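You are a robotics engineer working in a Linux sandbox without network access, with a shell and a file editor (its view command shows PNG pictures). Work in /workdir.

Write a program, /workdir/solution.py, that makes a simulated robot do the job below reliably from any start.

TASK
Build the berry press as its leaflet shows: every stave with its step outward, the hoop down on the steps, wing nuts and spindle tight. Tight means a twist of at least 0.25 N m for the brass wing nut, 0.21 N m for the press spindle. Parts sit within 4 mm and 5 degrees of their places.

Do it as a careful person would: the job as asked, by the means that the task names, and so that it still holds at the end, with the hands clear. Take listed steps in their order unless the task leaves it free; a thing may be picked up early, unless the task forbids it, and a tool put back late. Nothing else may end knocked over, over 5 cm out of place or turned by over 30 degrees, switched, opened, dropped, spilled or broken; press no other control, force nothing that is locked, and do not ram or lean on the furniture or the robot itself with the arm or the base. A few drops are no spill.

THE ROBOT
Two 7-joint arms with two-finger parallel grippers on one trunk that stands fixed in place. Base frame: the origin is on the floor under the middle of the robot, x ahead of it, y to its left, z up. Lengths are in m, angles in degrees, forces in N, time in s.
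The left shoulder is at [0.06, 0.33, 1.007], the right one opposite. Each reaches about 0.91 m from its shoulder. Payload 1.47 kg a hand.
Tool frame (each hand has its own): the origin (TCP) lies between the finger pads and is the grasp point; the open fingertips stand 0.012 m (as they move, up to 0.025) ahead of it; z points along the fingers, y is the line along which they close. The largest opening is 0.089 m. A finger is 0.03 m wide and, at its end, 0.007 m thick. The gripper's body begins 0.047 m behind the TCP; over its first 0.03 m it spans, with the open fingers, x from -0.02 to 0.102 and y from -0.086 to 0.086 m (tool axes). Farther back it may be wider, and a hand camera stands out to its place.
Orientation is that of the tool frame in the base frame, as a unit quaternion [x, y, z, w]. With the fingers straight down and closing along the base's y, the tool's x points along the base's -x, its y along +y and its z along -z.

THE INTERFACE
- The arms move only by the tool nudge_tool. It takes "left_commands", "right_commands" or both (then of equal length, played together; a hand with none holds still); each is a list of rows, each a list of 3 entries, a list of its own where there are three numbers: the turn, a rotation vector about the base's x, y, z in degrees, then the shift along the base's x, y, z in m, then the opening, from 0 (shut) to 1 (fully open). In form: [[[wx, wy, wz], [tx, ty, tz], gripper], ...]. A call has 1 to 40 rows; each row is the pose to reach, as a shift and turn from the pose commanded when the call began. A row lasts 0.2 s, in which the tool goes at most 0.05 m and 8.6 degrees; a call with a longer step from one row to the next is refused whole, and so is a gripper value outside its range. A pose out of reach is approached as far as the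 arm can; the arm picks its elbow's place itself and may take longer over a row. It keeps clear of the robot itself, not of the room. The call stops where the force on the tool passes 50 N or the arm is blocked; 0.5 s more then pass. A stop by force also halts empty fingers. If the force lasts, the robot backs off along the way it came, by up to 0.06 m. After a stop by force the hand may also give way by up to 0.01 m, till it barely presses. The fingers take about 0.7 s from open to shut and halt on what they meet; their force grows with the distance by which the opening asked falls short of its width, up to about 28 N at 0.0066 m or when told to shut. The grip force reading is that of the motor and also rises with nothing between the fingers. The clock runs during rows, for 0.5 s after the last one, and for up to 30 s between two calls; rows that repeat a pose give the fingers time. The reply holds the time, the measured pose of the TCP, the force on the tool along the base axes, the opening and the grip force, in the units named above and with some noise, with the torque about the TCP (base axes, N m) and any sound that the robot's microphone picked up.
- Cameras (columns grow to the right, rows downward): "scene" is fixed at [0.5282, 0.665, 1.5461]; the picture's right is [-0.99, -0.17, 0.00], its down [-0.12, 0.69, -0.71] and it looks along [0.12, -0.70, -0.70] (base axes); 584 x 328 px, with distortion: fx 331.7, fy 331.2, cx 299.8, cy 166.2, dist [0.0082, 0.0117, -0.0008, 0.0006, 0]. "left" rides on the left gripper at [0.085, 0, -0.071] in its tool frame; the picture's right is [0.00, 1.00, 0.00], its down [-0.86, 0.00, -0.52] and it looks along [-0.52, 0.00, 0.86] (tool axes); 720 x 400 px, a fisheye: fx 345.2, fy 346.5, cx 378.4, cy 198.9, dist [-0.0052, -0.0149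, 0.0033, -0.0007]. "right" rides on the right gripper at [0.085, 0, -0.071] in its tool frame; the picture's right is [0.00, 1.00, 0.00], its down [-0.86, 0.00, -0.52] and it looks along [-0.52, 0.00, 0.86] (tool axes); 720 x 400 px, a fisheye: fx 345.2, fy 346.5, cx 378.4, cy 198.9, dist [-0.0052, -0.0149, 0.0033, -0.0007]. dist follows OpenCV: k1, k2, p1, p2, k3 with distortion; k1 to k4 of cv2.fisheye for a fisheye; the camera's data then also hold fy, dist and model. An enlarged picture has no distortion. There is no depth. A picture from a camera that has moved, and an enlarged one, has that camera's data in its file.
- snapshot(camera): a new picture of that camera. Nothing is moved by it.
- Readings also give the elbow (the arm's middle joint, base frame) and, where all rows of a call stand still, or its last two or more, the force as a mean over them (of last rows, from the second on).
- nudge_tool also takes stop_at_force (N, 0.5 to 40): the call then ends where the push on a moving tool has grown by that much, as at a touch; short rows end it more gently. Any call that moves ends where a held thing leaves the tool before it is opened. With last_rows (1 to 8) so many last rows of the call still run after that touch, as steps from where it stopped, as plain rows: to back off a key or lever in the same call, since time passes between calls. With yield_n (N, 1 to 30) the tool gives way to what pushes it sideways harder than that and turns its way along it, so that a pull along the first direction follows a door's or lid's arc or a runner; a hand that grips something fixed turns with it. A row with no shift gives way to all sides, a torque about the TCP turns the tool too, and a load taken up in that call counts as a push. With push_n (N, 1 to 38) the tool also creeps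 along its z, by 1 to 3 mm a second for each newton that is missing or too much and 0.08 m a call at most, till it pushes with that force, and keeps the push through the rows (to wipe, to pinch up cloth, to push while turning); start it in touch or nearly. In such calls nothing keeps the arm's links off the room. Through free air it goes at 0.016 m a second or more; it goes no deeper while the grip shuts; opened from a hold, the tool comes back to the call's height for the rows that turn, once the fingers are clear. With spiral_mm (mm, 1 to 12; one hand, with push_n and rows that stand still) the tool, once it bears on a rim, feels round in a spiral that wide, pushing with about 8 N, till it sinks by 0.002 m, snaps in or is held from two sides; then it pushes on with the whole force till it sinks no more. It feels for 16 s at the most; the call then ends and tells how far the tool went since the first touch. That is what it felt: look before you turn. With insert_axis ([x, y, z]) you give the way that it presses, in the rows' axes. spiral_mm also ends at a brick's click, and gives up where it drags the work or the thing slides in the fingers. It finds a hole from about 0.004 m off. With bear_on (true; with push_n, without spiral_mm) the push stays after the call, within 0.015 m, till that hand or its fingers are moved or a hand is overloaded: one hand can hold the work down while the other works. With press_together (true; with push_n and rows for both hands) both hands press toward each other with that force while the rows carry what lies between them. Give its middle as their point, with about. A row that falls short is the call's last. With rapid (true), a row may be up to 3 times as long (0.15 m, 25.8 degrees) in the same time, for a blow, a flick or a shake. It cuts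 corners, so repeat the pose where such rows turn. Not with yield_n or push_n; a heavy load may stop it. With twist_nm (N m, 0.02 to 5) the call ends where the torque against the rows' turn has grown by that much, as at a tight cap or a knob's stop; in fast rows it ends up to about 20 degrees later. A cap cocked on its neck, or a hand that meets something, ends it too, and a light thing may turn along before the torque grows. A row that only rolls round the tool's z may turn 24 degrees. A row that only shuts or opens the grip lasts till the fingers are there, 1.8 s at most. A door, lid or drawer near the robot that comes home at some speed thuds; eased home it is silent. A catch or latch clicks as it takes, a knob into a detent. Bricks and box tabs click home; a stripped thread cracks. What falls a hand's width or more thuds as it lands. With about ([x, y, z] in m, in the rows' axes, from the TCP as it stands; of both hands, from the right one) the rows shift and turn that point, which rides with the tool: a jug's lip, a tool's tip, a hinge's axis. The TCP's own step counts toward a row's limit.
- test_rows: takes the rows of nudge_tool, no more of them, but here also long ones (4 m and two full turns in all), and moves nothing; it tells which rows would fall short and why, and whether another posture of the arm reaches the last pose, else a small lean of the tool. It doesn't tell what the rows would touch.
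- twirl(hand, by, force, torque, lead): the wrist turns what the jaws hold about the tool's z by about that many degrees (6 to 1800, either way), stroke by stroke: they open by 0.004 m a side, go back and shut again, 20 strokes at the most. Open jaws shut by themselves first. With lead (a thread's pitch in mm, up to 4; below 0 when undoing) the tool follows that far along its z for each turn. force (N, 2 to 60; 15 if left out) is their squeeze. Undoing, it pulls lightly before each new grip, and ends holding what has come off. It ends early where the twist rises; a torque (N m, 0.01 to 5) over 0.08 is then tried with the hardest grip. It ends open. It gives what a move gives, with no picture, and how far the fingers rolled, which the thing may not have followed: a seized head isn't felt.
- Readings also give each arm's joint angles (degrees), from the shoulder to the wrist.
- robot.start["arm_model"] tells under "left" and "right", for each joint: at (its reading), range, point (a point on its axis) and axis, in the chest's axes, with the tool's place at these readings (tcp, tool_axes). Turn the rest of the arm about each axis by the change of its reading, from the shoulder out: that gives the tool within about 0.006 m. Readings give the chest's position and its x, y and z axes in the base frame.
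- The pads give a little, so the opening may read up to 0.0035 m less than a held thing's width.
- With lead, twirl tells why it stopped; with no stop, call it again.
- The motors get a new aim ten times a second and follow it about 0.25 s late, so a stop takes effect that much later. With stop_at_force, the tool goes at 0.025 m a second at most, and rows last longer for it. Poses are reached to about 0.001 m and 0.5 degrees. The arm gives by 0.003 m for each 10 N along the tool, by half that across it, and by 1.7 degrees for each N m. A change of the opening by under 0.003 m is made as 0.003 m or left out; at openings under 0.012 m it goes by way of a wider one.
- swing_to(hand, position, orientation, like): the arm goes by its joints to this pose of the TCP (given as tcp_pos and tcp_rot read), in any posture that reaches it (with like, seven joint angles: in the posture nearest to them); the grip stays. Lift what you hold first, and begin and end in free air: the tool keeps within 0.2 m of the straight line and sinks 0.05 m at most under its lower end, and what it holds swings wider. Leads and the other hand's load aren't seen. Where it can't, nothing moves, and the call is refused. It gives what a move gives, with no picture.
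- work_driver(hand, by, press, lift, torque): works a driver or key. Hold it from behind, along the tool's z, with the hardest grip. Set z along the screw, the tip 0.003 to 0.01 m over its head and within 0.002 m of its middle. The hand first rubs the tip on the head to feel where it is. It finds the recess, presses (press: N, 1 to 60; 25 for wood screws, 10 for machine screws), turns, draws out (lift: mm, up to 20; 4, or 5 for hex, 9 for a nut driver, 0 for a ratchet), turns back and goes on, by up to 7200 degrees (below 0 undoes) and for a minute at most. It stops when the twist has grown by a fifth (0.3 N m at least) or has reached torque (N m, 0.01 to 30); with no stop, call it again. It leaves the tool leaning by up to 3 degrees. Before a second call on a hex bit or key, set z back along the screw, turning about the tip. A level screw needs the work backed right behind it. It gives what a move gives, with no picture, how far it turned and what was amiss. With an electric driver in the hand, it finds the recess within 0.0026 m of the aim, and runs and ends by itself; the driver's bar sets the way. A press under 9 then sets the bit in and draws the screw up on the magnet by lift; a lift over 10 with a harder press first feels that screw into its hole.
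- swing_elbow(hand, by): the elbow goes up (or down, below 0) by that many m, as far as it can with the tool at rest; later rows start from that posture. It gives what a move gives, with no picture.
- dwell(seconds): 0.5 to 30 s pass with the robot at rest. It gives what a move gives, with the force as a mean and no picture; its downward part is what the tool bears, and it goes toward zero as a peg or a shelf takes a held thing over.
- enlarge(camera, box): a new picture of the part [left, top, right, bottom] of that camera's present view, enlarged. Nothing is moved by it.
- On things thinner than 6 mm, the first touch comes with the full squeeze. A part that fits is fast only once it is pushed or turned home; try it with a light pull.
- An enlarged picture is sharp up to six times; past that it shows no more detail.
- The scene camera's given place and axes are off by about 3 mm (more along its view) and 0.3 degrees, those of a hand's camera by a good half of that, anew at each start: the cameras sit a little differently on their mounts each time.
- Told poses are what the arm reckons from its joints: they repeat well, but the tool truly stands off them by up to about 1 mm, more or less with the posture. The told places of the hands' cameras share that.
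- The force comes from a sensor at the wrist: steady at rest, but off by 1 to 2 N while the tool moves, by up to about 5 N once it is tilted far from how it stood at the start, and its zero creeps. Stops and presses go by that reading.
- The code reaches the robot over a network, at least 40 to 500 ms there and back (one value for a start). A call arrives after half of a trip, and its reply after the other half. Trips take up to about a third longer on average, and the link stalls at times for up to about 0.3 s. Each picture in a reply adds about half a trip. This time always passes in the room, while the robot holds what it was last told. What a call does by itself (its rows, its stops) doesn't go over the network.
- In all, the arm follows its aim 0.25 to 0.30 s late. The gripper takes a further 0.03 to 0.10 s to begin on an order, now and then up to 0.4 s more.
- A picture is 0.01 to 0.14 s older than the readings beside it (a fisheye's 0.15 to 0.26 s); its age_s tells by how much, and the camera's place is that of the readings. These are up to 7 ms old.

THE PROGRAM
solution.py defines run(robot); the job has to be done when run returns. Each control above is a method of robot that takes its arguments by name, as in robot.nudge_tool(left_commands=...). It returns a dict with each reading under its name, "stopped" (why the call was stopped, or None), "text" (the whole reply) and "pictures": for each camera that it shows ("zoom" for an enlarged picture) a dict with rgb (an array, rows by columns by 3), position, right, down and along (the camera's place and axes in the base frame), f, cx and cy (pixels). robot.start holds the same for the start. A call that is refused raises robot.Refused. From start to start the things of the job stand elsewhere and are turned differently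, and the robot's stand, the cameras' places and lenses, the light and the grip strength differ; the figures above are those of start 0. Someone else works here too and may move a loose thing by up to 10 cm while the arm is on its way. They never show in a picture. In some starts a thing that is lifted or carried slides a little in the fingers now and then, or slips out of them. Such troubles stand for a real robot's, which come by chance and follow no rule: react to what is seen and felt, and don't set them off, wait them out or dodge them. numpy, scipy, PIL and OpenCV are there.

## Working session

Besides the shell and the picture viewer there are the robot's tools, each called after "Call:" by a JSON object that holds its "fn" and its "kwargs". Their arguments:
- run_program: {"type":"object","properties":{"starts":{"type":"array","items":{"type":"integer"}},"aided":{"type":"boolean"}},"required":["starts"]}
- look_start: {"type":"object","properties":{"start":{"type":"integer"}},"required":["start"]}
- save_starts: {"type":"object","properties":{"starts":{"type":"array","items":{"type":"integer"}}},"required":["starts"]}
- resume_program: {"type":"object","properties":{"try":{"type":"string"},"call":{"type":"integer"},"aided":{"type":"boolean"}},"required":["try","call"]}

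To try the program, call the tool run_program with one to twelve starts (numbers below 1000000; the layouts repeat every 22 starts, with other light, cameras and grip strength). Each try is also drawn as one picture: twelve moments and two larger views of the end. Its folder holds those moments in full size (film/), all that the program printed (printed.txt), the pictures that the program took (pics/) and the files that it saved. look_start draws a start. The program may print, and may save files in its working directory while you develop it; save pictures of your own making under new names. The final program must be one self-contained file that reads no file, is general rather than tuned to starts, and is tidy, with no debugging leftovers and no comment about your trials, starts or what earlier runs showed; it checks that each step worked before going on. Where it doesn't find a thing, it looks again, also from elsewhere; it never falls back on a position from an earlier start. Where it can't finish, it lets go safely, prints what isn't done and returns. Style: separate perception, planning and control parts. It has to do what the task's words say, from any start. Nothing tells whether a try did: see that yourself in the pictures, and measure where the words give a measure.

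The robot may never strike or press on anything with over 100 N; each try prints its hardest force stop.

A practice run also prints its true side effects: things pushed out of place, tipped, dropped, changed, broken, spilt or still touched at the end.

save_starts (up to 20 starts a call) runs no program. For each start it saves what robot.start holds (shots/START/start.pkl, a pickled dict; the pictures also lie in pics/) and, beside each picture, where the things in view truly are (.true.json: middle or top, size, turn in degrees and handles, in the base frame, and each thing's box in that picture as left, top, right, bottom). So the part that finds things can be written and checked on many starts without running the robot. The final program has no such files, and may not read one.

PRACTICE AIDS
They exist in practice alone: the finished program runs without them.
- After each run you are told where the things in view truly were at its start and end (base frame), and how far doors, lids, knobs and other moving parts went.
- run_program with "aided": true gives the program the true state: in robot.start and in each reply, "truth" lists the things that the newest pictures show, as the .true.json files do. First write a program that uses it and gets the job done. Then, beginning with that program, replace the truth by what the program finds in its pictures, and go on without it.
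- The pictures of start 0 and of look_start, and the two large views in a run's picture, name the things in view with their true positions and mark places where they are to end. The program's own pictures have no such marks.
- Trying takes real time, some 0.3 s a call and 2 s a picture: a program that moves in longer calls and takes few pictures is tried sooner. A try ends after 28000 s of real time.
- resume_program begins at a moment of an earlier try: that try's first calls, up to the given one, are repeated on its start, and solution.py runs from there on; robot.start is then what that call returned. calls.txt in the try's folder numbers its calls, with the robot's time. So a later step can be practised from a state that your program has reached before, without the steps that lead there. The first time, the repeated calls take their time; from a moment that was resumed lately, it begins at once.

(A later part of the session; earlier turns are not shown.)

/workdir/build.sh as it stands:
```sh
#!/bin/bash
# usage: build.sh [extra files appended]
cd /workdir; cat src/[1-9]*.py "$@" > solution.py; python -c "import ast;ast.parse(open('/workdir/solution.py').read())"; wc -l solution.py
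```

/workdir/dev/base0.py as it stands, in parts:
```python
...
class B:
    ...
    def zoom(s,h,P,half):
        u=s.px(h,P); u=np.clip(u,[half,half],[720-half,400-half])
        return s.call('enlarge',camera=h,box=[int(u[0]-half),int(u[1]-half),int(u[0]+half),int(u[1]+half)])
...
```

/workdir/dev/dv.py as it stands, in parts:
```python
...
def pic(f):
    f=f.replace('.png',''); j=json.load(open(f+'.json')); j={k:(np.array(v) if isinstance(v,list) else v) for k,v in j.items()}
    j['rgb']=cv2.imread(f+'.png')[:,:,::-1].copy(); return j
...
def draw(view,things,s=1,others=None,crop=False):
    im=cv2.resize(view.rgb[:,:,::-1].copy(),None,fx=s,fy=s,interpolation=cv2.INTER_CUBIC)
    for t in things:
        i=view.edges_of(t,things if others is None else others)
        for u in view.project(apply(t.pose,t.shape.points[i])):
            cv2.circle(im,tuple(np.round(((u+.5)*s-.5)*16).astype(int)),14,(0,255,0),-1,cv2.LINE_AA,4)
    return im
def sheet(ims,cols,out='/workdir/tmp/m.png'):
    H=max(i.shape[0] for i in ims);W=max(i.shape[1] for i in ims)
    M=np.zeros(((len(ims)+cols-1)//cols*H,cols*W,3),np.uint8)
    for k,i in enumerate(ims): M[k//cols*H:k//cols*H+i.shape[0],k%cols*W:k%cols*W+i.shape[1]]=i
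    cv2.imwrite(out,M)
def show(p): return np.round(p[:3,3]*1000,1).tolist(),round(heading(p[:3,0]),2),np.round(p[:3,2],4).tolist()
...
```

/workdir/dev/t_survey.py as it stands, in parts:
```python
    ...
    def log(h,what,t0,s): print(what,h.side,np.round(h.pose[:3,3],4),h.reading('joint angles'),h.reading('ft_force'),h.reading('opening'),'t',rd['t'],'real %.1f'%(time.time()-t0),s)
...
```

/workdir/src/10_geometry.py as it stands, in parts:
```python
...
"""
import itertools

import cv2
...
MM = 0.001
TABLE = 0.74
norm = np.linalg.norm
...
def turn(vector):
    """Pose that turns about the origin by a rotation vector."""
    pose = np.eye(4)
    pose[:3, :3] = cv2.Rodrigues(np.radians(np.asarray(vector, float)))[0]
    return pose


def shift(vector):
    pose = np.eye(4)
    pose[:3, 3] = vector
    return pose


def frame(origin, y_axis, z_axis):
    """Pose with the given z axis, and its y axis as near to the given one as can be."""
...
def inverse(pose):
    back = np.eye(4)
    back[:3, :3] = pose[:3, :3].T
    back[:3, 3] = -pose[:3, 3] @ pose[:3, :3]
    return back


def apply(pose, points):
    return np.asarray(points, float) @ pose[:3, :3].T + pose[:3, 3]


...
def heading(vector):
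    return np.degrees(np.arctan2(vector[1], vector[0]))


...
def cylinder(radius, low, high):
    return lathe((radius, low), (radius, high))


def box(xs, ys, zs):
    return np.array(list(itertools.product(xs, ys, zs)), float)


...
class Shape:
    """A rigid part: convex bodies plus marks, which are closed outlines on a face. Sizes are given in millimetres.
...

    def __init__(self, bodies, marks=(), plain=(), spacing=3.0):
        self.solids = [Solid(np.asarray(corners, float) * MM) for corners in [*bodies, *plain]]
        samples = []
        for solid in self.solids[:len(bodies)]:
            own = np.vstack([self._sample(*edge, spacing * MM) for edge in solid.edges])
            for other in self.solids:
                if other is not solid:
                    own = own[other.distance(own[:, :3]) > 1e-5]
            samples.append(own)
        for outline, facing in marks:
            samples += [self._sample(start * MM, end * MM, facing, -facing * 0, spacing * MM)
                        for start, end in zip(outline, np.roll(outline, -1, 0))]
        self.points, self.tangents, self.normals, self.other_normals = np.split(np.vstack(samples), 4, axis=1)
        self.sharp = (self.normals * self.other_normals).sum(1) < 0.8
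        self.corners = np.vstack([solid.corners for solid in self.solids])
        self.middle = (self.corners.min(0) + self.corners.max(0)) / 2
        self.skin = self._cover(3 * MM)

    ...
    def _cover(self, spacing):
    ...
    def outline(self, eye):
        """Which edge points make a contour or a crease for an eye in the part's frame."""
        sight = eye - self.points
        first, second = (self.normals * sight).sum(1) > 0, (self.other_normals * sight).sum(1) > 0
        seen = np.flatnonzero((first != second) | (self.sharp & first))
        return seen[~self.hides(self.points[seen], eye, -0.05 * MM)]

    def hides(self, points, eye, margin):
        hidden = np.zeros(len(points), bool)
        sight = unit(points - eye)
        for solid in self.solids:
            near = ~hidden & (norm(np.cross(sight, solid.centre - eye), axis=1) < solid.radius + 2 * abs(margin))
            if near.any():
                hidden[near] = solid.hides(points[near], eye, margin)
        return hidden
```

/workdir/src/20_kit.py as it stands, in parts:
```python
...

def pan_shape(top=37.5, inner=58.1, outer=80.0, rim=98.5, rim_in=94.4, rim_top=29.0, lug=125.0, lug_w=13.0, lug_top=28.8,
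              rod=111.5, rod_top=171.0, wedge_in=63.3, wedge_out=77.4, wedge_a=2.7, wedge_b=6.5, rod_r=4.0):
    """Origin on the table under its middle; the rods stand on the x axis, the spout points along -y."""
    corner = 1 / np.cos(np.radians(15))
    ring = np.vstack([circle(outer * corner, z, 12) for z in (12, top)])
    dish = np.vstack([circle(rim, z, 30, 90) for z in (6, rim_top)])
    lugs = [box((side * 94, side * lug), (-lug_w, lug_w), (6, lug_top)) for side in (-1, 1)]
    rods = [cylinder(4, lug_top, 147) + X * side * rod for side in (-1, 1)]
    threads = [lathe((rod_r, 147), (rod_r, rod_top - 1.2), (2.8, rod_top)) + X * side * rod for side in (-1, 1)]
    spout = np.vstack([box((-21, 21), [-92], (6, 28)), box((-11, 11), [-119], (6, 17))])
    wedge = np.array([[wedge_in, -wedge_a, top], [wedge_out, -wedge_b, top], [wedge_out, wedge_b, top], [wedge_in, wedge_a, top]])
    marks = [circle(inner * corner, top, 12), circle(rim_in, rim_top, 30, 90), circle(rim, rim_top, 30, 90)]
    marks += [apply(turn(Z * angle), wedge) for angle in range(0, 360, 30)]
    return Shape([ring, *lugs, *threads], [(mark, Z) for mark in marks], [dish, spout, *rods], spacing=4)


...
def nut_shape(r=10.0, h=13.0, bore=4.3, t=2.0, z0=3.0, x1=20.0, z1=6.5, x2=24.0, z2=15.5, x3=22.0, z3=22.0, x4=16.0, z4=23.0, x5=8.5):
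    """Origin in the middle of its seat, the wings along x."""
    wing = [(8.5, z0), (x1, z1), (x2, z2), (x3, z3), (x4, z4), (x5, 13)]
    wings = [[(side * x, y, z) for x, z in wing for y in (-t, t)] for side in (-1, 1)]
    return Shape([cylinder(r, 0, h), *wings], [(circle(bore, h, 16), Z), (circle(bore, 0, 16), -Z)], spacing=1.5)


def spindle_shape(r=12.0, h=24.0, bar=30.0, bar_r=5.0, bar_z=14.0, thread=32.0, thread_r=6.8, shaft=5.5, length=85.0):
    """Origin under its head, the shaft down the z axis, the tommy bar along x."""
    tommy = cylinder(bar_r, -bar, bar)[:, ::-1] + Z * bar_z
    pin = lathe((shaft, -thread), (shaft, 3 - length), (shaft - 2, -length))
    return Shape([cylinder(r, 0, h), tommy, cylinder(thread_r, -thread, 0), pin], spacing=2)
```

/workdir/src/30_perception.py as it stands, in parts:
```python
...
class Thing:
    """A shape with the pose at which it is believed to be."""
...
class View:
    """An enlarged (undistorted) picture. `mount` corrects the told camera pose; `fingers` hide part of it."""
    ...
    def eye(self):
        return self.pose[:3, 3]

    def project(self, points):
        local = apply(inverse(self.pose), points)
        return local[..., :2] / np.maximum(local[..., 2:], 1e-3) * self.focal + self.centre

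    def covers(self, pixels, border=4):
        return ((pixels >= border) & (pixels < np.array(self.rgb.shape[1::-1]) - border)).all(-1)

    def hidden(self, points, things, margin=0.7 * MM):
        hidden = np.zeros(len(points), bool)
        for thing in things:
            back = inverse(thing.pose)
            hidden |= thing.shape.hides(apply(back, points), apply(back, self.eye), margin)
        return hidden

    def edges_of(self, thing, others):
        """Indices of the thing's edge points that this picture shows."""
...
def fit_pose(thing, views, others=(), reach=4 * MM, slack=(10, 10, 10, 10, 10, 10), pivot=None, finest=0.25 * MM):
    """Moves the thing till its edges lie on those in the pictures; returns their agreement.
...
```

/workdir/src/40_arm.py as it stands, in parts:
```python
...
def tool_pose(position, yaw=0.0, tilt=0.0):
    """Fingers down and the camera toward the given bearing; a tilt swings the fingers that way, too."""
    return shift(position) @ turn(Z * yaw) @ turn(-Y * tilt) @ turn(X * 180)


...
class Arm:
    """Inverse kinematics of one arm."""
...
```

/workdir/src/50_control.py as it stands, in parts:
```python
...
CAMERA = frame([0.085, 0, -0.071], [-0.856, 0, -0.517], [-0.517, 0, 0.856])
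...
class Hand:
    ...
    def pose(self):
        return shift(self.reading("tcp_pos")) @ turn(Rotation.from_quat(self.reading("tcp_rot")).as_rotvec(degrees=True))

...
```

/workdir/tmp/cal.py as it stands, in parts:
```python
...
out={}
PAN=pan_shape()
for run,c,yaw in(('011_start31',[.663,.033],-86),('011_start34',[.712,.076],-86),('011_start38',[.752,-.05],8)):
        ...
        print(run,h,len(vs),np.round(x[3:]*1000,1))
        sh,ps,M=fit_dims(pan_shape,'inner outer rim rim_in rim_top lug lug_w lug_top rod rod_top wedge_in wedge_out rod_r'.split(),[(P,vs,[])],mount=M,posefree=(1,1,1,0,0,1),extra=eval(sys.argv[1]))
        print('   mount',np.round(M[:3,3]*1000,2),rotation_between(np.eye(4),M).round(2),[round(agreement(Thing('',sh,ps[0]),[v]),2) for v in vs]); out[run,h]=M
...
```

```bash
cd /workdir; python - <<'E'
s=open('/workdir/src/20_kit.py').read()
s=s.replace("inner=58.1, outer=80.0, rim=98.5, rim_in=94.4, rim_top=29.0, lug=125.0, lug_w=13.0, lug_top=28.8","inner=58.3, outer=80.6, rim=99.2, rim_in=94.8, rim_top=29.3, lug=125.6, lug_w=13.5, lug_top=27.9").replace("rod=111.5, rod_top=171.0, wedge_in=63.3, wedge_out=77.4","rod=112.0, rod_top=171.0, wedge_in=63.3, wedge_out=77.7").replace("rod_r=4.0","rod_r=3.7")
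s+='''def fingertips_shape(x=16.0, outer=51.4, pad=15.0, near=15.0, tip=12.0, pad_tip=11.0, corner=1.5):
    """The lines that the open fingers show to their own camera, in the tool frame."""
    lines = [[(x, outer, 5), (x, outer, -30)], [(x - corner, 46.5, tip - corner), (x - corner, 50.5, tip - corner)],
             [(10, 44.4, pad_tip), (-10, 44.4, pad_tip)], [(-pad, 44.4, 5), (-pad, 44.4, -22)], [(near, 44.4, 5), (near, 44.4, -22)]]
    return Shape([], [(np.array(line) * [1, side, 1], -Z) for line in lines for side in (-1, 1)], [cylinder(1, -99, -98)], spacing=2)


'''
open('/workdir/src/20_kit.py','w').write(s)
E
sed -i "s/'inner outer rim rim_in rim_top lug lug_w lug_top rod rod_top wedge_in wedge_out rod_r'/'top rim_top rod'/" tmp/cal.py; python tmp/cal.py False | paste - - - - | sed 's/np.float64//; s/pan_shape//'
cat > tmp/a.py <<'E'
exec(open('/workdir/dev/dv.py').read()); exec(open('/workdir/src/50_control.py').read())
import pickle
M=pickle.load(open('tmp/mountsFalse.pkl','rb')); ims=[]
cam=lambda y:shift([.69,y,1.16]-(tool_pose([0,0,0],0,31)@CAMERA)[:3,3])@tool_pose([0,0,0],0,31)
F=fingertips_shape()
for (run,h),m in M.items():
    fs=sorted(glob.glob(f'runs/{run}/pics/*zoom.png')); fs=fs[:3] if h=='left' else fs[3:6]
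    vs=[View(pic(f),m) for f in fs]
    told=CAMERA.copy(); told[:3,3]=[.0844,.0004,-.071] if h=='left' else [.0841,-.0013,-.0711]
    for v in vs: v.told=told; v.pose=told@m
    t=Thing('',F,np.eye(4)); a=fit_pose(t,vs,slack=(5,5,5,.2,.2,.2)); print(run,h,round(a,2),show(t.pose))
    ims.append(draw(vs[1],[t])[400:])
sheet([(255*(i/255.)**.6).astype(np.uint8) for i in ims[:4]],2)
E
python tmp/a.py
```

```text
011_start31 left 5 [-1.5 -1.7  4.3]	 {'top': 37.68, 'rim_top': 29.29, 'rod': 111.91} trust 0.62 rms 0.223 	   ([673.4, 33.4, 740.6], (-86.19), [-0.0, 0.0, 1.0])	   mount [ 0.03 -2.32  4.08] [-0.09 -0.25  0.06] [0.86, 0.81, 0.85, 0.85, 0.88]
011_start31 right 6 [ 1.4 -2.3  3. ]	 {'top': 37.95, 'rim_top': 29.86, 'rod': 111.99} trust 0.61 rms 0.257 	   ([673.4, 33.1, 739.8], (-86.18), [-0.0, 0.0, 1.0])	   mount [ 2.34 -1.94  3.39] [ 0.01 -0.13  0.1 ] [0.85, 0.85, 0.85, 0.86, 0.78, 0.9]
011_start34 left 6 [-1.6 -0.6 -1.5]	 {'top': 37.87, 'rim_top': 29.17, 'rod': 111.78} trust 0.47 rms 0.375 	   ([722.4, 76.2, 740.7], (-85.49), [-0.0, 0.0, 1.0])	   mount [-1.16 -0.31 -0.8 ] [ 0.   -0.02 -0.34] [0.81, 0.7, 0.74, 0.8, 0.62, 0.79]
011_start34 right 5 [1.2 1.7 3.1]	 {'top': 38.59, 'rim_top': 30.0, 'rod': 111.91} trust 0.39 rms 0.366 	   ([722.2, 76.4, 739.4], (-85.95), [-0.0, -0.0, 1.0])	   mount [-1.14 -1.04  3.63] [-0.15  0.29  0.21] [0.81, 0.37, 0.86, 0.48, 0.51]
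011_start38 left 5 [ 0.7 -3.2 -1.8]	 {'top': 37.72, 'rim_top': 29.56, 'rod': 112.0} trust 0.61 rms 0.256 	   ([751.6, -40.7, 740.4], (8.35), [-0.0, -0.0, 1.0])	   mount [ 0.49 -2.8  -1.58] [0.04 0.   0.03] [0.85, 0.85, 0.86, 0.77, 0.88]
011_start38 right 6 [ 1.7 -1.8 -0.6]	 {'top': 37.63, 'rim_top': 29.41, 'rod': 111.92} trust 0.58 rms 0.264 	   ([751.1, -39.2, 740.7], (8.34), [-0.0, -0.0, 1.0])	   mount [ 2.16 -2.98 -1.11] [-0.2  -0.07 -0.15] [0.86, 0.81, 0.82, 0.84, 0.75, 0.89]
011_start31 left 0.9 ([1.2, 0.1, -0.2], np.float64(-0.09), [-0.0006, 0.002, 1.0])
011_start31 right 0.88 ([0.4, 0.6, 0.3], np.float64(-0.1), [-0.0007, 0.002, 1.0])
011_start34 left 0.81 ([1.5, -0.1, 0.0], np.float64(-0.06), [-0.0007, -0.0009, 1.0])
011_start34 right 0.82 ([0.6, -1.7, 1.1], np.float64(0.05), [-0.0009, 0.0032, 1.0])
011_start38 left 0.86 ([0.5, -0.4, 0.2], np.float64(-0.04), [-0.0002, 0.0001, 1.0])
011_start38 right 0.86 ([1.2, -0.5, 0.1], np.float64(-0.07), [-0.0004, 0.002, 1.0])
```

View /workdir/tmp/m.png

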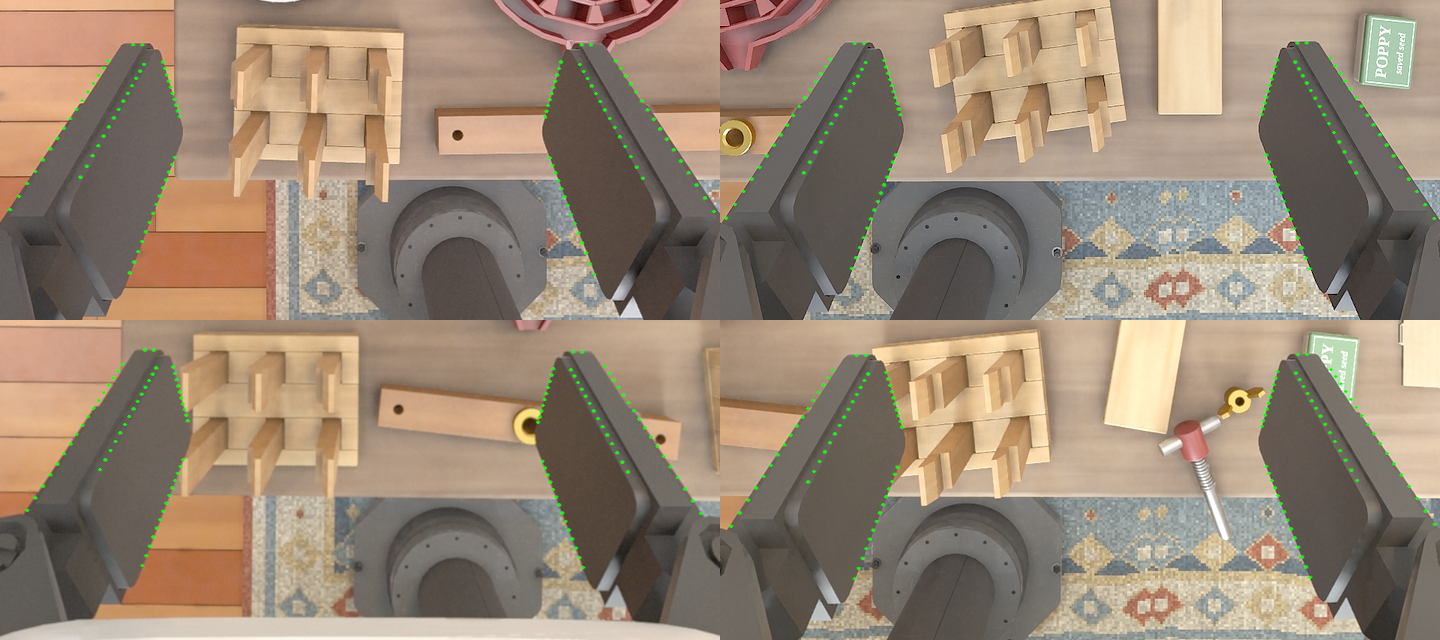

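```bash
cd /workdir
python - <<'E'
s=open('/workdir/src/20_kit.py').read()
i=s.index('def fingertips_shape')
s=s[:i]+'''def fingertips_shape():
    """The lines that the open fingers show to their own camera, in the tool frame."""
    lines = [[(16.7, 51.4, 5), (16.7, 51.4, -30)], [(15.2, 46.5, 10.5), (15.2, 50.5, 10.5)],
             [(10, 44.4, 11), (-10, 44.4, 11)], [(-14.3, 44.4, 5), (-14.3, 44.4, -22)]]
    return Shape([], [(np.array(line) * [1, side, 1], -Z) for line in lines for side in (-1, 1)], [cylinder(1, -99, -98)], spacing=2)


def fingertip(width):
    """How far the fingertips stand ahead of the tool's origin at an opening."""
    return np.sqrt(0.0547 ** 2 - (width / 2 - 0.009) ** 2) - 0.0297


@functools.cache
def gripper_shape(opening):
    """The gripper with its camera in the tool frame, at an opening in whole millimetres."""
    half, tip = opening / 2, fingertip(opening * MM) / MM
    knuckle = min(half + 52, 88)
    finger = [np.vstack([box((-16, 16), (half, half + 7), (tip - 46, tip - 2.5)), box((-13.5, 13.5), (half, half + 7), [tip])]),
              box((-12, 12), (half + 6, half + 12.5), (tip - 46, tip - 11)),
              np.vstack([box((-18, 18), (half, half + 18), [tip - 42]), box((-18, 18), [knuckle], (tip - 72, tip - 88)),
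                         box((-18, 18), [10], (-47, -75))])]
    body = np.vstack([box((-20, 20), (-40, 40), [-45]), box((-22, 22), (-53, 53), (-55, -77)), box((-37, 37), (-53, 53), [-140])])
    stalk = np.vstack([box((80, 104), (-13, 13), [-95]), box([35], (-13, 13), (-115, -140))])
    fittings = [box((-57, -25), (-25, 25), (-120, -83)), box((76, 106), (-14, 14), (-98, -65)), stalk, cylinder(45, -280, -140)]
    return Shape([body, *fittings, *(part * [1, side, 1] for part in finger for side in (-1, 1))], spacing=6)


'''
open('/workdir/src/20_kit.py','w').write(s)
s=open('/workdir/src/10_geometry.py').read()
s=s.replace("import itertools\n","import functools\nimport itertools\n")
open('/workdir/src/10_geometry.py','w').write(s)
E
grep -n "move right" runs/006_start15/printed.txt | tail -12 | cut -c1-200; sed -n '55,80p' runs/006_start15/calls.txt | tr '\n' ';'; ls runs/006_start15/pics | grep png | tail -14 | tr '\n' ' '
```

```text
15:move right [ 0.64180278 -0.36794872  0.98697041] -> [ 0.6417 -0.3681  0.9879] F [-0.3, -0.2, -0.2] M [0.03, -0.04, 0.01] op 0.0887 0.1 q [40.7, 21.5, -49.8, 96.7, 12.3, 61.0, -151.3] None t 48.9 dt
16:move right [ 0.68       -0.35013707  0.98697041] -> [ 0.68   -0.3492  0.987 ] F [0.0, 0.2, -0.2] M [-0.03, 0.0, 0.01] op 0.0887 0.1 q [35.2, 40.5, -52.9, 72.0, 21.8, 79.9, -102.9] None t 51.9 dt 1.
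17:move right [ 0.57290462 -0.4         0.95179442] -> [ 0.5728 -0.4004  0.9522] F [0.1, -0.1, -0.5] M [0.03, 0.01, 0.01] op 0.0887 0.0 q [70.5, 28.2, -88.0, 116.7, 37.2, 57.1, -33.9] None t 56.5 dt 1
18:move right [ 0.47200189 -0.39        0.87885662] -> [ 0.4718 -0.3906  0.8786] F [-0.2, 0.0, -0.1] M [0.01, -0.03, 0.01] op 0.0887 0.0 q [100.7, 30.5, -109.2, 146.0, 51.8, 40.3, -46.7] None t 59.0 d
19:move right [0.5, -0.4, 0.98] -> [ 0.5006 -0.4002  0.98  ] F [0.1, 0.1, -0.3] M [-0.02, 0.02, 0.0] op 0.0887 0.2 q [101.0, 12.8, -114.4, 120.0, 12.7, 65.8, -109.3] None t 63.2 dt 1.6
20:move right [0.45, -0.15, 1.05] -> [ 0.4496 -0.1489  1.0506] F [0.1, 0.0, 0.2] M [0.0, 0.01, 0.01] op 0.0887 0.0 q [121.5, 33.6, -114.7, 111.8, 30.1, 84.5, -90.7] None t 65.7 dt 1.3
25:move right [0.45, -0.15, 1.05] -> [ 0.4497 -0.1498  1.0498] F [0.1, 0.2, 0.0] M [-0.04, 0.02, 0.0] op 0.0887 0.0 q [108.3, 52.4, -115.8, 110.2, 45.9, 96.2, -13.5] None t 82.2 dt 1.8
26:move right [0.45, -0.15, 1.05] -> [ 0.45   -0.1502  1.0498] F [-0.2, 0.0, 0.3] M [-0.01, -0.02, 0.0] op 0.0268 0.0 q [107.9, 52.0, -115.5, 109.9, 45.8, 96.5, -13.4] None t 84.7 dt 1.0
27:move right [0.45, -0.15, 1.05] -> [ 0.45   -0.1502  1.0498] F [-0.1, 0.1, 0.2] M [-0.01, 0.0, 0.0] op 0.0 23.0 q [107.9, 52.0, -115.5, 109.9, 45.8, 96.5, -13.4] None t 87.2 dt 1.1
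28:move right [0.45, -0.15, 1.05] -> [ 0.4501 -0.1493  1.0505] F [0.0, 0.3, -0.1] M [-0.04, 0.01, 0.01] op 0.0887 0.0 q [122.1, 32.8, -115.0, 112.1, 29.8, 84.0, -90.2] None t 92.0 dt 2.2
29:move right [0.45, -0.15, 1.05] -> [ 0.4496 -0.1504  1.05  ] F [0.0, -0.1, 0.3] M [0.01, 0.0, 0.0] op 0.0268 0.1 q [122.1, 32.9, -115.1, 112.1, 29.6, 84.1, -90.3] None t 95.0 dt 0.9
30:move right [0.45, -0.15, 1.05] -> [ 0.4509 -0.1499  1.0501] F [-0.1, -0.1, -0.3] M [0.0, -0.01, 0.0] op 0.0 22.8 q [121.7, 32.7, -114.7, 111.9, 29.6, 84.0, -90.1] None t 98.2 dt 1.0
55 92.0 s nudge_tool;56 92.4 s enlarge;57 92.9 s snapshot;58 95.0 s nudge_tool;59 95.4 s enlarge;60 96.0 s snapshot;61 98.2 s nudge_tool;62 98.6 s enlarge;63 99.2 s snapshot;043_zoom.png 045_zoom.png 046_right.png 049_zoom.png 051_zoom.png 063_zoom.png 065_zoom.png 067_zoom.png 070_zoom.png 071_right.png 074_zoom.png 075_right.png 078_zoom.png 079_right.png 
```

```bash
cd /workdir; cat >> dev/dv.py <<'E'
def fk(a,q):
    q=np.array(q,float); q[::2]*=-a.sign
    R3=(turn(Z*q[0])@turn(Y*q[1])@turn(Z*q[2]))[:3,:3];R4=R3@turn(Y*q[3])[:3,:3];R6=R4@(turn(Z*q[4])@turn(Y*q[5]))[:3,:3]
    T=shift(a.shoulder+R3@a.UPPER+R4@a.FORE+R6@a.HAND);T[:3,:3]=R6@turn(Z*(q[6]+180))[:3,:3];return T
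E
cat > tmp/a.py <<'E'
exec(open('/workdir/dev/dv.py').read())
a=Arm('right',[0,0,1.007]); ims=[]
for n,q,w in((74,[122.1,32.9,-115.1,112.1,29.6,84.1,-90.3],27),(65,[107.9,52,-115.5,109.9,45.8,96.5,-13.4],27),(70,[122.1,32.8,-115,112.1,29.8,84,-90.2],89),(78,[121.7,32.7,-114.7,111.9,29.6,84,-90.1],0)):
    t0=time.time(); g=gripper_shape(w); print(time.time()-t0,len(g.skin))
    ims.append(draw(View(pic('runs/006_start15/pics/%03d_zoom'%n),shift([0,-.002,0])),[Thing('',g,fk(a,q))],s=.85))
sheet([(255*(i/255.)**.7).astype(np.uint8) for i in ims],2)
E
python tmp/a.py
```

```text
0.07493233680725098 16768
7.152557373046875e-06 16768
0.060028791427612305 16940
0.05524730682373047 15982
```

View /workdir/tmp/m.png

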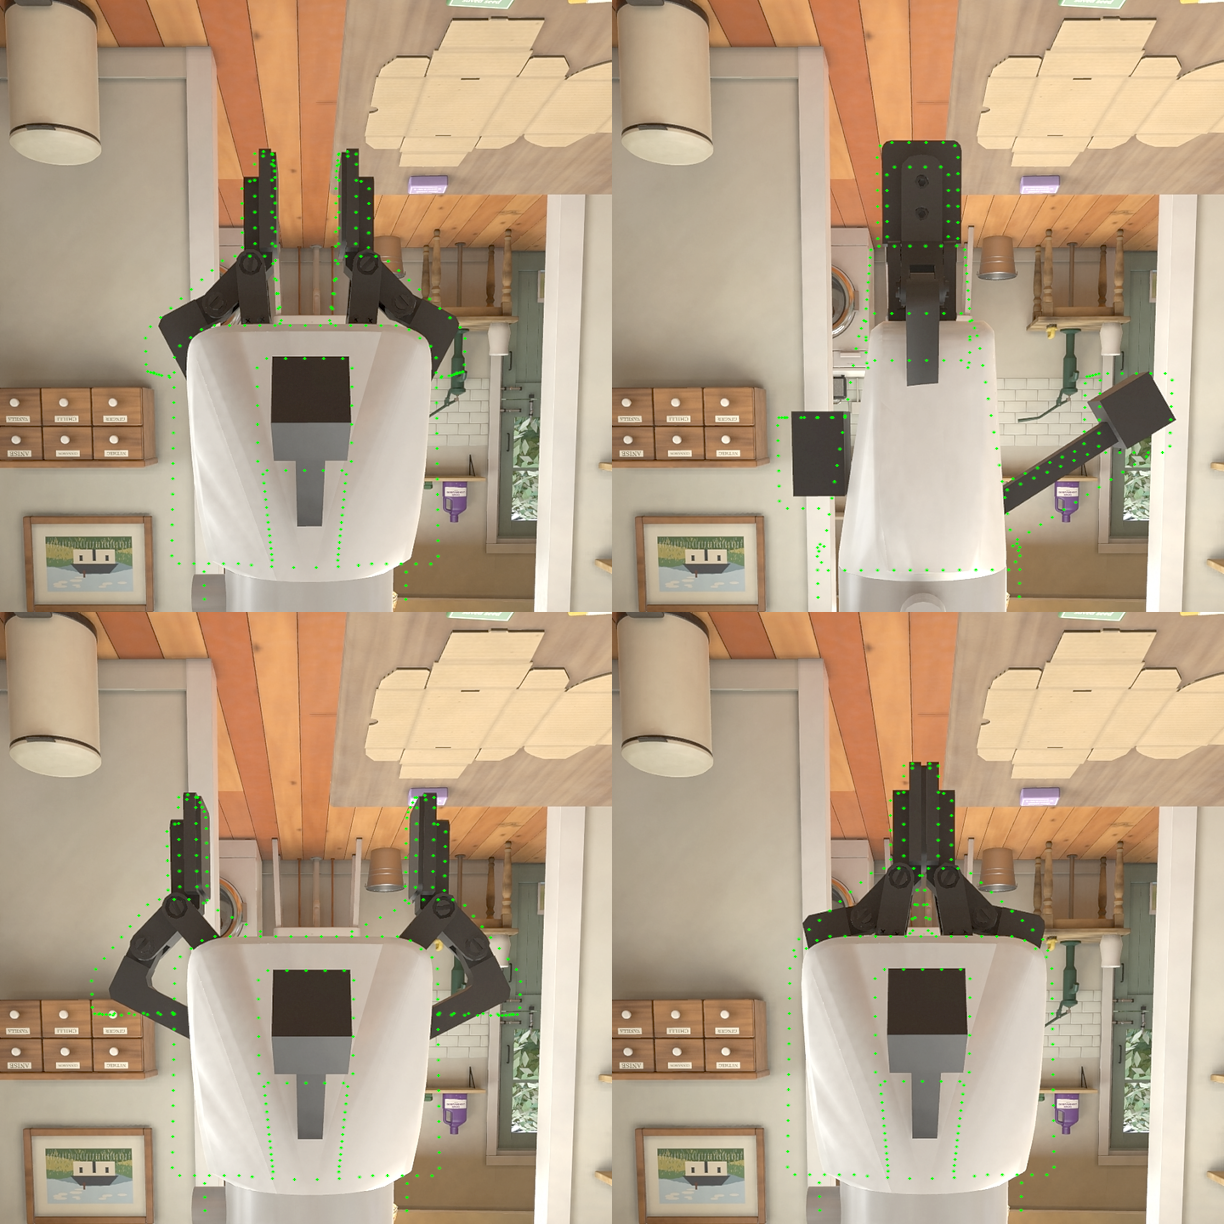

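```bash
cd /workdir; python - <<'E'
s=open('/workdir/src/20_kit.py').read()
i=s.index('    knuckle = min(half + 52, 88)')
s=s[:i]+'''    knuckle = min(half + 52, 86)
    finger = [np.vstack([box((-16, 16), (half, half + 7), (tip - 46, tip - 2.5)), box((-13.5, 13.5), (half, half + 7), [tip])]),
              box((-10, 10), (half + 6, half + 12.5), (tip - 46, tip - 11)),
              np.vstack([box((-16, 16), (half, half + 16), (tip - 42, tip - 54)), box((-16, 16), (12, 28), [-47])]),
              np.vstack([box((-10, 10), [half + 16], [tip - 44]), box((-7, 7), [knuckle], (tip - 68, tip - 86)), box((-10, 10), [30], [-75])])]
    sections = [(-45, 19, 46), (-55, 22, 53), (-100, 29, 52), (-145, 37, 48)]
    body = np.vstack([box((-x * a, x * a), (-y * b, y * b), [z]) for z, x, y in sections for a, b in ((1, 0.75), (0.55, 1))])
    stalk = np.vstack([box((78, 96), (-6, 6), [-92]), box([30], (-6, 6), (-118, -136))])
    fittings = [box((-57, -25), (-22, 22), (-120, -81)), box((76, 106), (-14, 14), (-98, -65)), stalk, cylinder(44, -280, -145)]
    return Shape([part * [1, side, 1] for part in finger for side in (-1, 1)], plain=[body, *fittings], spacing=4, pores=8)


'''
open('/workdir/src/20_kit.py','w').write(s)
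s=open('/workdir/src/10_geometry.py').read()
s=s.replace("plain=(), spacing=3.0):","plain=(), spacing=3.0, pores=2.0):").replace("self._cover(3 * MM)","self._cover(pores * MM)")
open('/workdir/src/10_geometry.py','w').write(s)
E
cat > src/32_search.py <<'E'

class Patch:
    """A rectangle of the table, divided into square cells."""

    def __init__(self, low, high, cell):
        self.low, self.cell = np.array(low[:2], float), cell
        self.size = tuple(2 * np.ceil((np.array(high[:2]) - self.low) / cell / 2).astype(int))

    def points(self, z):
        cells = np.moveaxis(np.indices(self.size), 0, -1)
        return np.dstack([self.low + cells * self.cell, np.full(self.size, z)])

    def cells(self, points):
        cells = np.clip(np.rint((points[..., :2] - self.low) / self.cell), 0, np.array(self.size) - 1).astype(int)
        return cells[..., 0], cells[..., 1]

    def flattened(self, view, image, z):
        """An image of the view as it would lie on the level z."""
        back = inverse(view.pose)
        plane = np.column_stack([back[:3, 1] * self.cell, back[:3, 0] * self.cell, apply(back, [*self.low, z])])
        lens = np.array([[view.focal, 0, view.centre[0]], [0, view.focal, view.centre[1]], [0, 0, 1]])
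        return cv2.warpPerspective(image, lens @ plane, self.size[::-1], flags=cv2.INTER_LINEAR | cv2.WARP_INVERSE_MAP)


class EdgeSearch:
    """Finds shapes in a patch by sliding their level edges over those of the views, each edge at its own height."""

    DIRECTIONS = 8
    LAYER = 3 * MM
    BORDER = 75

    def __init__(self, views, low, high):
        self.views, self.patch = views, Patch(low, high, MM)
        self.layer = functools.lru_cache(24)(self._layer)

    def _layer(self, number):
        total, count = 0, 0.3
        for view in self.views:
            z = TABLE + number * self.LAYER
            tone = self.patch.flattened(view, view.tone, z)
            seen = (self.patch.flattened(view, view.clear, z) > 0.99).astype(np.float32)
            dx, dy = (cv2.Sobel(tone, cv2.CV_32F, *order, scale=1 / 8) for order in ((0, 1), (1, 0)))
            doubled = [cv2.transform(product, np.ones((1, 3))) for product in (dx * dx - dy * dy, 2 * dx * dy)]
            power = cv2.magnitude(*doubled)
            direction = np.rint(cv2.phase(*doubled) * self.DIRECTIONS / (2 * np.pi)).astype(np.uint8) % self.DIRECTIONS
            strength = power / (power + 0.04 ** 2) * cv2.erode(seen, None)
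            total += np.array([cv2.dilate(strength * (direction == k), None)[::2, ::2] for k in range(self.DIRECTIONS)])
            count += seen[::2, ::2]
        total = np.maximum(total, 0.7 * np.maximum(np.roll(total, 1, 0), np.roll(total, -1, 0))) / count
        return total - 0.6 * total.mean(0)

    def poses(self, shape, rest, period, count):
        """The likeliest poses, with scores, of a shape that rests as given and looks the same every `period` degrees."""
        index = shape.outline(apply(inverse(rest), [0.003, 0.002, 3]))
        index = index[np.abs(shape.tangents[index] @ rest[2, :3]) < 0.7]
        index = np.random.default_rng(0).permutation(index)[:100]
        points, tangents = apply(rest, shape.points[index]), shape.tangents[index] @ rest[:3, :3].T
        numbers = np.rint((points[:, 2] - TABLE) / self.LAYER).astype(int)
        layers = {number: np.pad(self.layer(number), ((0, 0), (self.BORDER,) * 2, (self.BORDER,) * 2)) for number in set(numbers)}
        rows, columns = np.array(self.patch.size) // 2
        best, best_yaw = np.zeros((2, rows, columns), np.float32)
        for yaw in np.linspace(0, period, int(np.radians(period) * norm(points[:, :2], axis=1).max() / (5 * MM)) + 1, endpoint=False):
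            offsets = np.rint(apply(turn(Z * yaw), points)[:, :2] / (2 * MM)).astype(int) + self.BORDER
            directions = np.rint((heading(tangents.T) + yaw + 90) * self.DIRECTIONS / 180).astype(int) % self.DIRECTIONS
            score = np.zeros_like(best)
            for number, direction, (row, column) in zip(numbers, directions, offsets):
                score += layers[number][direction, row:row + rows, column:column + columns]
            best_yaw[score > best] = yaw
            best = np.maximum(best, score)
        peaks = np.argwhere((best == cv2.dilate(best, np.ones((7, 7)))) & (best > 0))
        peaks = peaks[np.argsort(-best[tuple(peaks.T)])[:count]]
        return [(best[row, column] / len(index), shift([*(self.patch.low + [2 * MM * row, 2 * MM * column]), 0])
                 @ turn(Z * best_yaw[row, column]) @ rest) for row, column in peaks]


def colour_of(thing, views, others=()):
    """Median brightness, redness and yellowness (all logarithmic) of what the views show where the thing should be."""
    colours = [np.zeros((0, 3))]
    for view in views:
        points = apply(thing.pose, thing.shape.core)
        pixels = view.project(points)
        pixels = np.rint(pixels[view.covers(pixels) & ~view.hidden(points, [*others, *view.fingers])]).astype(int)
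        colours.append(np.log(view.rgb[pixels[:, 1], pixels[:, 0]] + 8.0))
    colours = np.vstack(colours) @ np.array([[0.5, 0.5, 0], [1, -1, 0], [0, 1, -1]]).T
    return np.median(colours, 0) if len(colours) else np.full(3, np.nan)


E
python - <<'E'
s=open('/workdir/src/30_perception.py').read()
s=s.replace('''    def project(self, points):''','''    @functools.cached_property
    def clear(self):
        """1 where the picture is not taken up by the fingers, else 0."""
        clear = np.ones(self.rgb.shape[:2], np.float32)
        for thing in self.fingers:
            for solid in thing.shape.solids[:thing.shape.body_count]:
                corners = np.clip(self.project(apply(thing.pose, solid.corners)), -20000, 20000)
                cv2.fillConvexPoly(clear, cv2.convexHull(corners.astype(np.int32)), 0)
        return cv2.erode(clear, None, iterations=4)

    def project(self, points):''')
open('/workdir/src/30_perception.py','w').write(s)
s=open('/workdir/src/10_geometry.py').read()
s=s.replace('''        samples = []
        for solid in self.solids[:len(bodies)]:''','''        self.body_count = len(bodies)
        samples = []
        for solid in self.solids[:len(bodies)]:''')
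s=s.replace('''        self.skin = self._cover(pores * MM)
''','''        self.skin = self._cover(pores * MM)
        self.core = np.vstack([self.solids[0].centre * (1 - share) + self.solids[0].corners * share for share in (0.5, 0.65, 0.8)])
''')
open('/workdir/src/10_geometry.py','w').write(s)
E
cat >> dev/dv.py <<'E'
CAMERA = frame([0.085, 0, -0.071], [-0.856, 0, -0.517], [-0.517, 0, 0.856])
def told_cam(h):
    t=CAMERA.copy(); t[:3,3]=[.0844,.0004,-.071] if h=='left' else [.0841,-.0013,-.0711]; return t
def finger_mount(files,h):
    vs=[View(pic(f),np.eye(4)) for f in files]; told=told_cam(h)
    for v in vs: v.pose=told
    t=Thing('',fingertips_shape(),np.eye(4)); a=fit_pose(t,vs,reach=6*MM,slack=(5,5,5,.05,.05,.05),finest=.15*MM)
    return inverse(told)@inverse(t.pose)@told,a
def hview(f,h,m,w=89):
    v=View(pic(f),m); v.fingers=[Thing('',gripper_shape(w),v.told@inverse(told_cam(h)))]; return v
def survey_views(run):
    fs=sorted(glob.glob(f'/workdir/runs/{run}/pics/*zoom.png'))
    groups={'left':fs[0:4:2],'right':fs[1:4:2]} if run<'010' else {'left':fs[:3],'right':fs[3:6]}
    vs=[]
    for h,g in groups.items():
        m,a=finger_mount(g,h); vs+=[hview(f,h,m) for f in g]
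    return vs
SURVEYS=[r.split('/')[-1] for r in sorted(glob.glob('/workdir/runs/009*')+glob.glob('/workdir/runs/01[012]*')) if len(glob.glob(r+'/pics/*zoom.png'))>=4]
E
cat > tmp/det.py <<'E'
exec(open('/workdir/dev/dv.py').read())
import pickle
def rest(sh,rot,h=0):
    R=turn(rot); c=apply(R,sh.corners); m=apply(R,sh.middle); return shift([-m[0],-m[1],TABLE+h-c[:,2].min()])@R
S={n:globals()[n+'_shape']() for n in 'pan rack hoop plate tube board beam nut spindle'.split()}
O=np.zeros(3)
K=[('pan',[shift(Z*TABLE)],180,1),('rack',[rest(S['rack'],O)],180,2),('hoop',[rest(S['hoop'],O)],0,1),('plate',[rest(S['plate'],O)],0,1),('board',[rest(S['board'],O)],360,1),('beam',[rest(S['beam'],O)],180,1),
   ('tube',[rest(S['tube'],O,.009)],0,2),('spindle',[rest(S['spindle'],X*90,h) for h in(0,.006)],360,1),('nut',[rest(S['nut'],r,h) for r in(O,X*114) for h in (0,.009)],360,2)]
out={}
for run in SURVEYS[int(sys.argv[1]):int(sys.argv[2])]:
    t0=time.time(); vs=survey_views(run); es=EdgeSearch(vs,(.44,-.6),(1.,.52)); found=[]; print(run,end=' ')
    for n,rests,per,k in K:
        t0=time.time()
        c=sorted([x for r in rests for x in es.poses(S[n],r,per,k+2)],key=lambda x:-x[0])[:3*k+3]; res=[]; t1=time.time()
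        for sc,P in c:
            t=Thing(n,S[n],P); a=fit_pose(t,vs,found,slack=(5,5,4,*([8,8] if n in('spindle','nut') else [.1,.1]),8),finest=.5*MM); res.append((a,sc,t))
        res.sort(key=lambda x:-x[0]); keep=[]
        for r in res:
            if all(norm(r[2].middle-q[2].middle)>.015 for q in keep): keep.append(r)
        print(n,[(round(a,2),round(float(sc),2)) for a,sc,t in keep[:k+1]],'%.1f+%.1fs'%(t1-t0,time.time()-t1),end=' ')
        found+=[r[2] for r in keep[:k]]
    print(); out[run]=[(t.name,t.pose) for t in found]
    sheet([draw(v,found,.7) for v in vs],len(vs)//2)
pickle.dump(out,open('tmp/det%s.pkl'%sys.argv[1],'wb'))
E
python tmp/det.py 0 1
```

```text
009_start22 pan [(0.0, 0.56), (0.0, 0.31)] 1.8+0.2s rack [(0.0, 0.51), (0.0, 0.49), (0.0, 0.48)] 0.5+0.1s hoop [(0.0, 0.68), (0.0, 0.45)] 0.2+0.2s plate [(0.0, 0.58), (0.0, 0.34)] 0.5+0.2s board [(0.0, 0.58), (0.0, 0.39)] 1.7+0.2s beam [(0.0, 0.63), (0.0, 0.37)] 0.7+0.2s tube [(0.0, 0.54), (0.0, 0.53), (0.0, 0.51)] 0.2+0.2s spindle [(0.0, 0.4), (0.0, 0.4)] 2.0+0.4s nut [(0.0, 0.47), (0.0, 0.39), (0.0, 0.37)] 1.3+0.5s 
```

View /workdir/tmp/m.png

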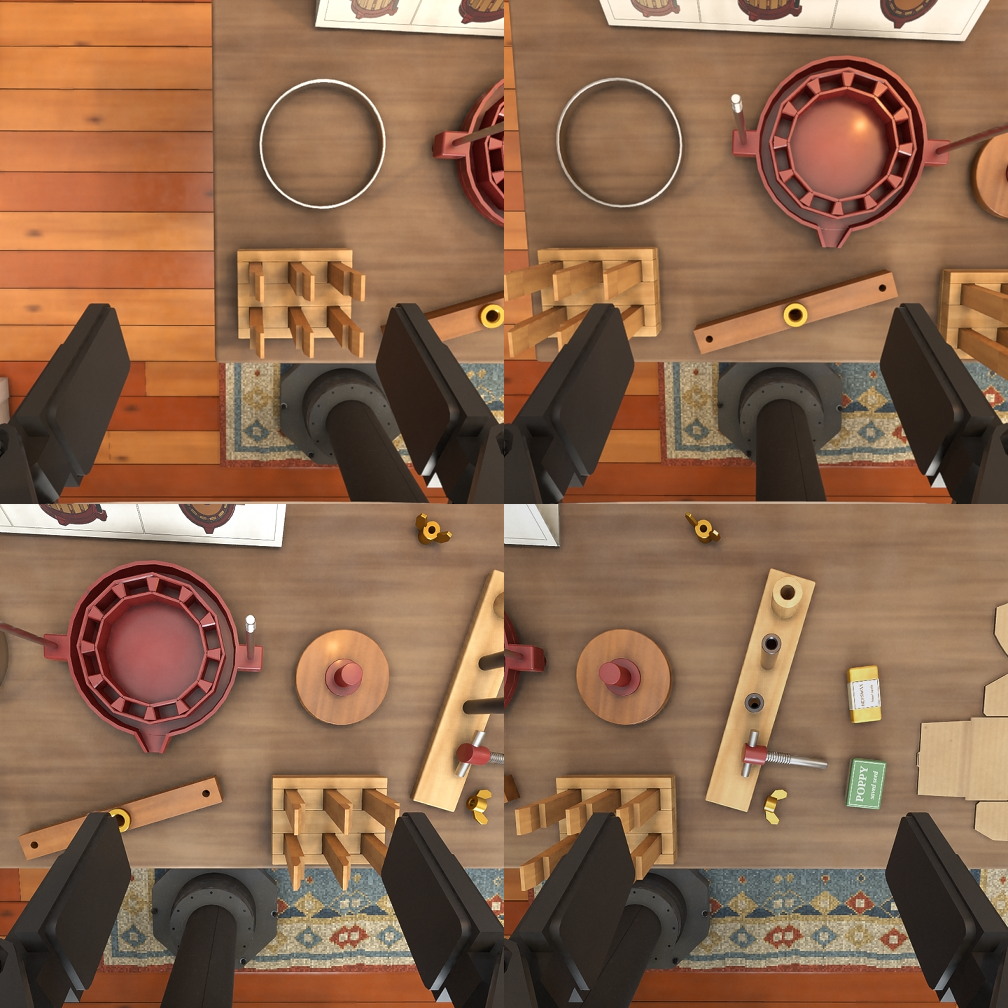

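```bash
cd /workdir; sed -i 's/            if near.any():/            if near.any() and solid.distance(eye[None])[0] > margin:/' src/10_geometry.py; python tmp/det.py 0 1
```

```text
009_start22 pan [(0.82, 0.56), (0.24, 0.31)] 1.9+0.3s rack [(0.81, 0.51), (0.68, 0.48), (0.64, 0.43)] 0.6+0.2s hoop [(0.91, 0.68), (0.0, 0.45)] 0.2+0.2s plate [(0.77, 0.58), (0.11, 0.21)] 0.5+0.2s board [(0.78, 0.58), (0.57, 0.38)] 1.7+0.2s beam [(0.81, 0.63), (0.55, 0.35)] 0.7+0.3s tube [(0.69, 0.53), (0.63, 0.51), (0.37, 0.41)] 0.2+0.2s spindle [(0.27, 0.39), (0.22, 0.38)] 1.8+0.4s nut [(0.65, 0.47), (0.38, 0.36), (0.31, 0.35)] 1.2+0.6s 
```

View /workdir/tmp/m.png

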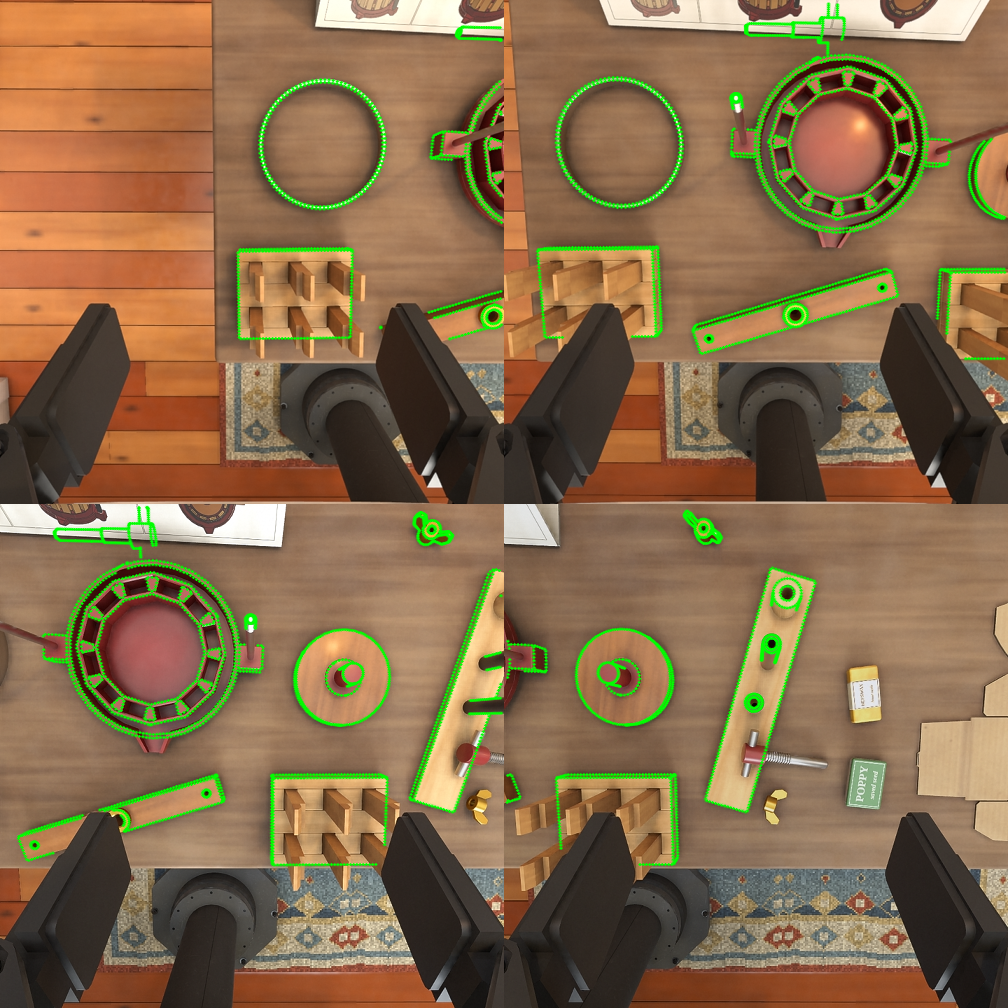

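```bash
cd /workdir; cat > tmp/f6.py <<'E'
exec(open('/workdir/dev/dv.py').read())
def rest(sh,rot,h=0):
    R=turn(rot); c=apply(R,sh.corners); m=apply(R,sh.middle); return shift([-m[0],-m[1],TABLE+h-c[:,2].min()])@R
D='runs/006_start15/pics/%03d_zoom'
m,a=finger_mount([D%i for i in(43,45,49,24)],'right'); print(show(m),a)
V=lambda *ids:[hview(D%i,'right',m) for i in ids]
O=np.zeros(3)
def find(sh,vs,rests,per,lo,hi,others=(),tilt=.1):
    es=EdgeSearch(vs,lo,hi); res=[]
    for sc,P in [x for r in rests for x in es.poses(sh,r,per,4)]:
        t=Thing('',sh,P); res.append((fit_pose(t,vs,others,slack=(5,5,4,tilt,tilt,8)),sc,t))
    res.sort(key=lambda x:-x[0]); print([(round(a,2),round(float(s),2),np.round(t.middle,3).tolist()) for a,s,t in res[:3]]); return res[0][2]
def crop(v,t,n=450,others=[]):
    u=v.project(apply(t.pose,t.shape.corners)); c=(u.min(0)+u.max(0))/2; r=np.ptp(u,axis=0).max()/2*1.25; s=n/(2*r)
    w=View.__new__(View); w.__dict__.update(v.__dict__); w.rgb=cv2.warpAffine(v.rgb,np.array([[s,0,n/2-s*c[0]],[0,s,n/2-s*c[1]]]),(n,n),flags=cv2.INTER_CUBIC); w.focal=v.focal*s; w.centre=(v.centre-c)*s+n/2
    return draw(w,[t],others=others)
E
cat >> dev/dv.py <<'E'
def crop(v,t,n=450,others=[]):
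    u=v.project(apply(t.pose,t.shape.corners)); c=(u.min(0)+u.max(0))/2; r=np.ptp(u,axis=0).max()/2*1.25; s=n/(2*r)
    w=View.__new__(View); w.__dict__.update(v.__dict__); w.rgb=cv2.warpAffine(v.rgb,np.array([[s,0,n/2-s*c[0]],[0,s,n/2-s*c[1]]]),(n,n),flags=cv2.INTER_CUBIC); w.focal=v.focal*s; w.centre=(v.centre-c)*s+n/2
    return draw(w,[t],others=others)
E
cat > tmp/a.py <<'E'
exec(open('tmp/f6.py').read())
ims=[]
sh=spindle_shape(); vs=V(51,43,49,45); t=find(sh,vs,[rest(sh,X*90,h) for h in(0,.006)],360,(.5,-.5),(.68,-.3),tilt=8); ims+=[crop(v,t) for v in vs[:3]]; print(t.pose.round(4).tolist())
sh=nut_shape(); vs=V(43,45,49,30,32,35,40); t=find(sh,vs,[rest(sh,O)],180,(.5,-.45),(.92,-.1)); ims+=[crop(v,t) for v in vs if len(v.edges_of(t,[]))][:3]
sheet(ims,3)
E
python tmp/a.py
```

```text
([0.0, -2.6, -0.9], np.float64(-0.01), [-0.0, -0.0, 1.0]) 0.9542688725923256
[(0.27, 0.3, [0.593, -0.387, 0.749]), (0.26, 0.28, [0.593, -0.386, 0.75]), (0.26, 0.29, [0.61, -0.344, 0.75])]
[[-0.0269, 0.0002, -0.9996, 0.5628], [-0.9981, -0.0562, 0.0268, -0.3858], [-0.0561, 0.9984, 0.0017, 0.7489], [0.0, 0.0, 0.0, 1.0]]
[(0.61, 0.39, [0.681, -0.243, 0.751]), (0.39, 0.22, [0.507, -0.363, 0.752]), (0.34, 0.24, [0.529, -0.363, 0.75])]
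```

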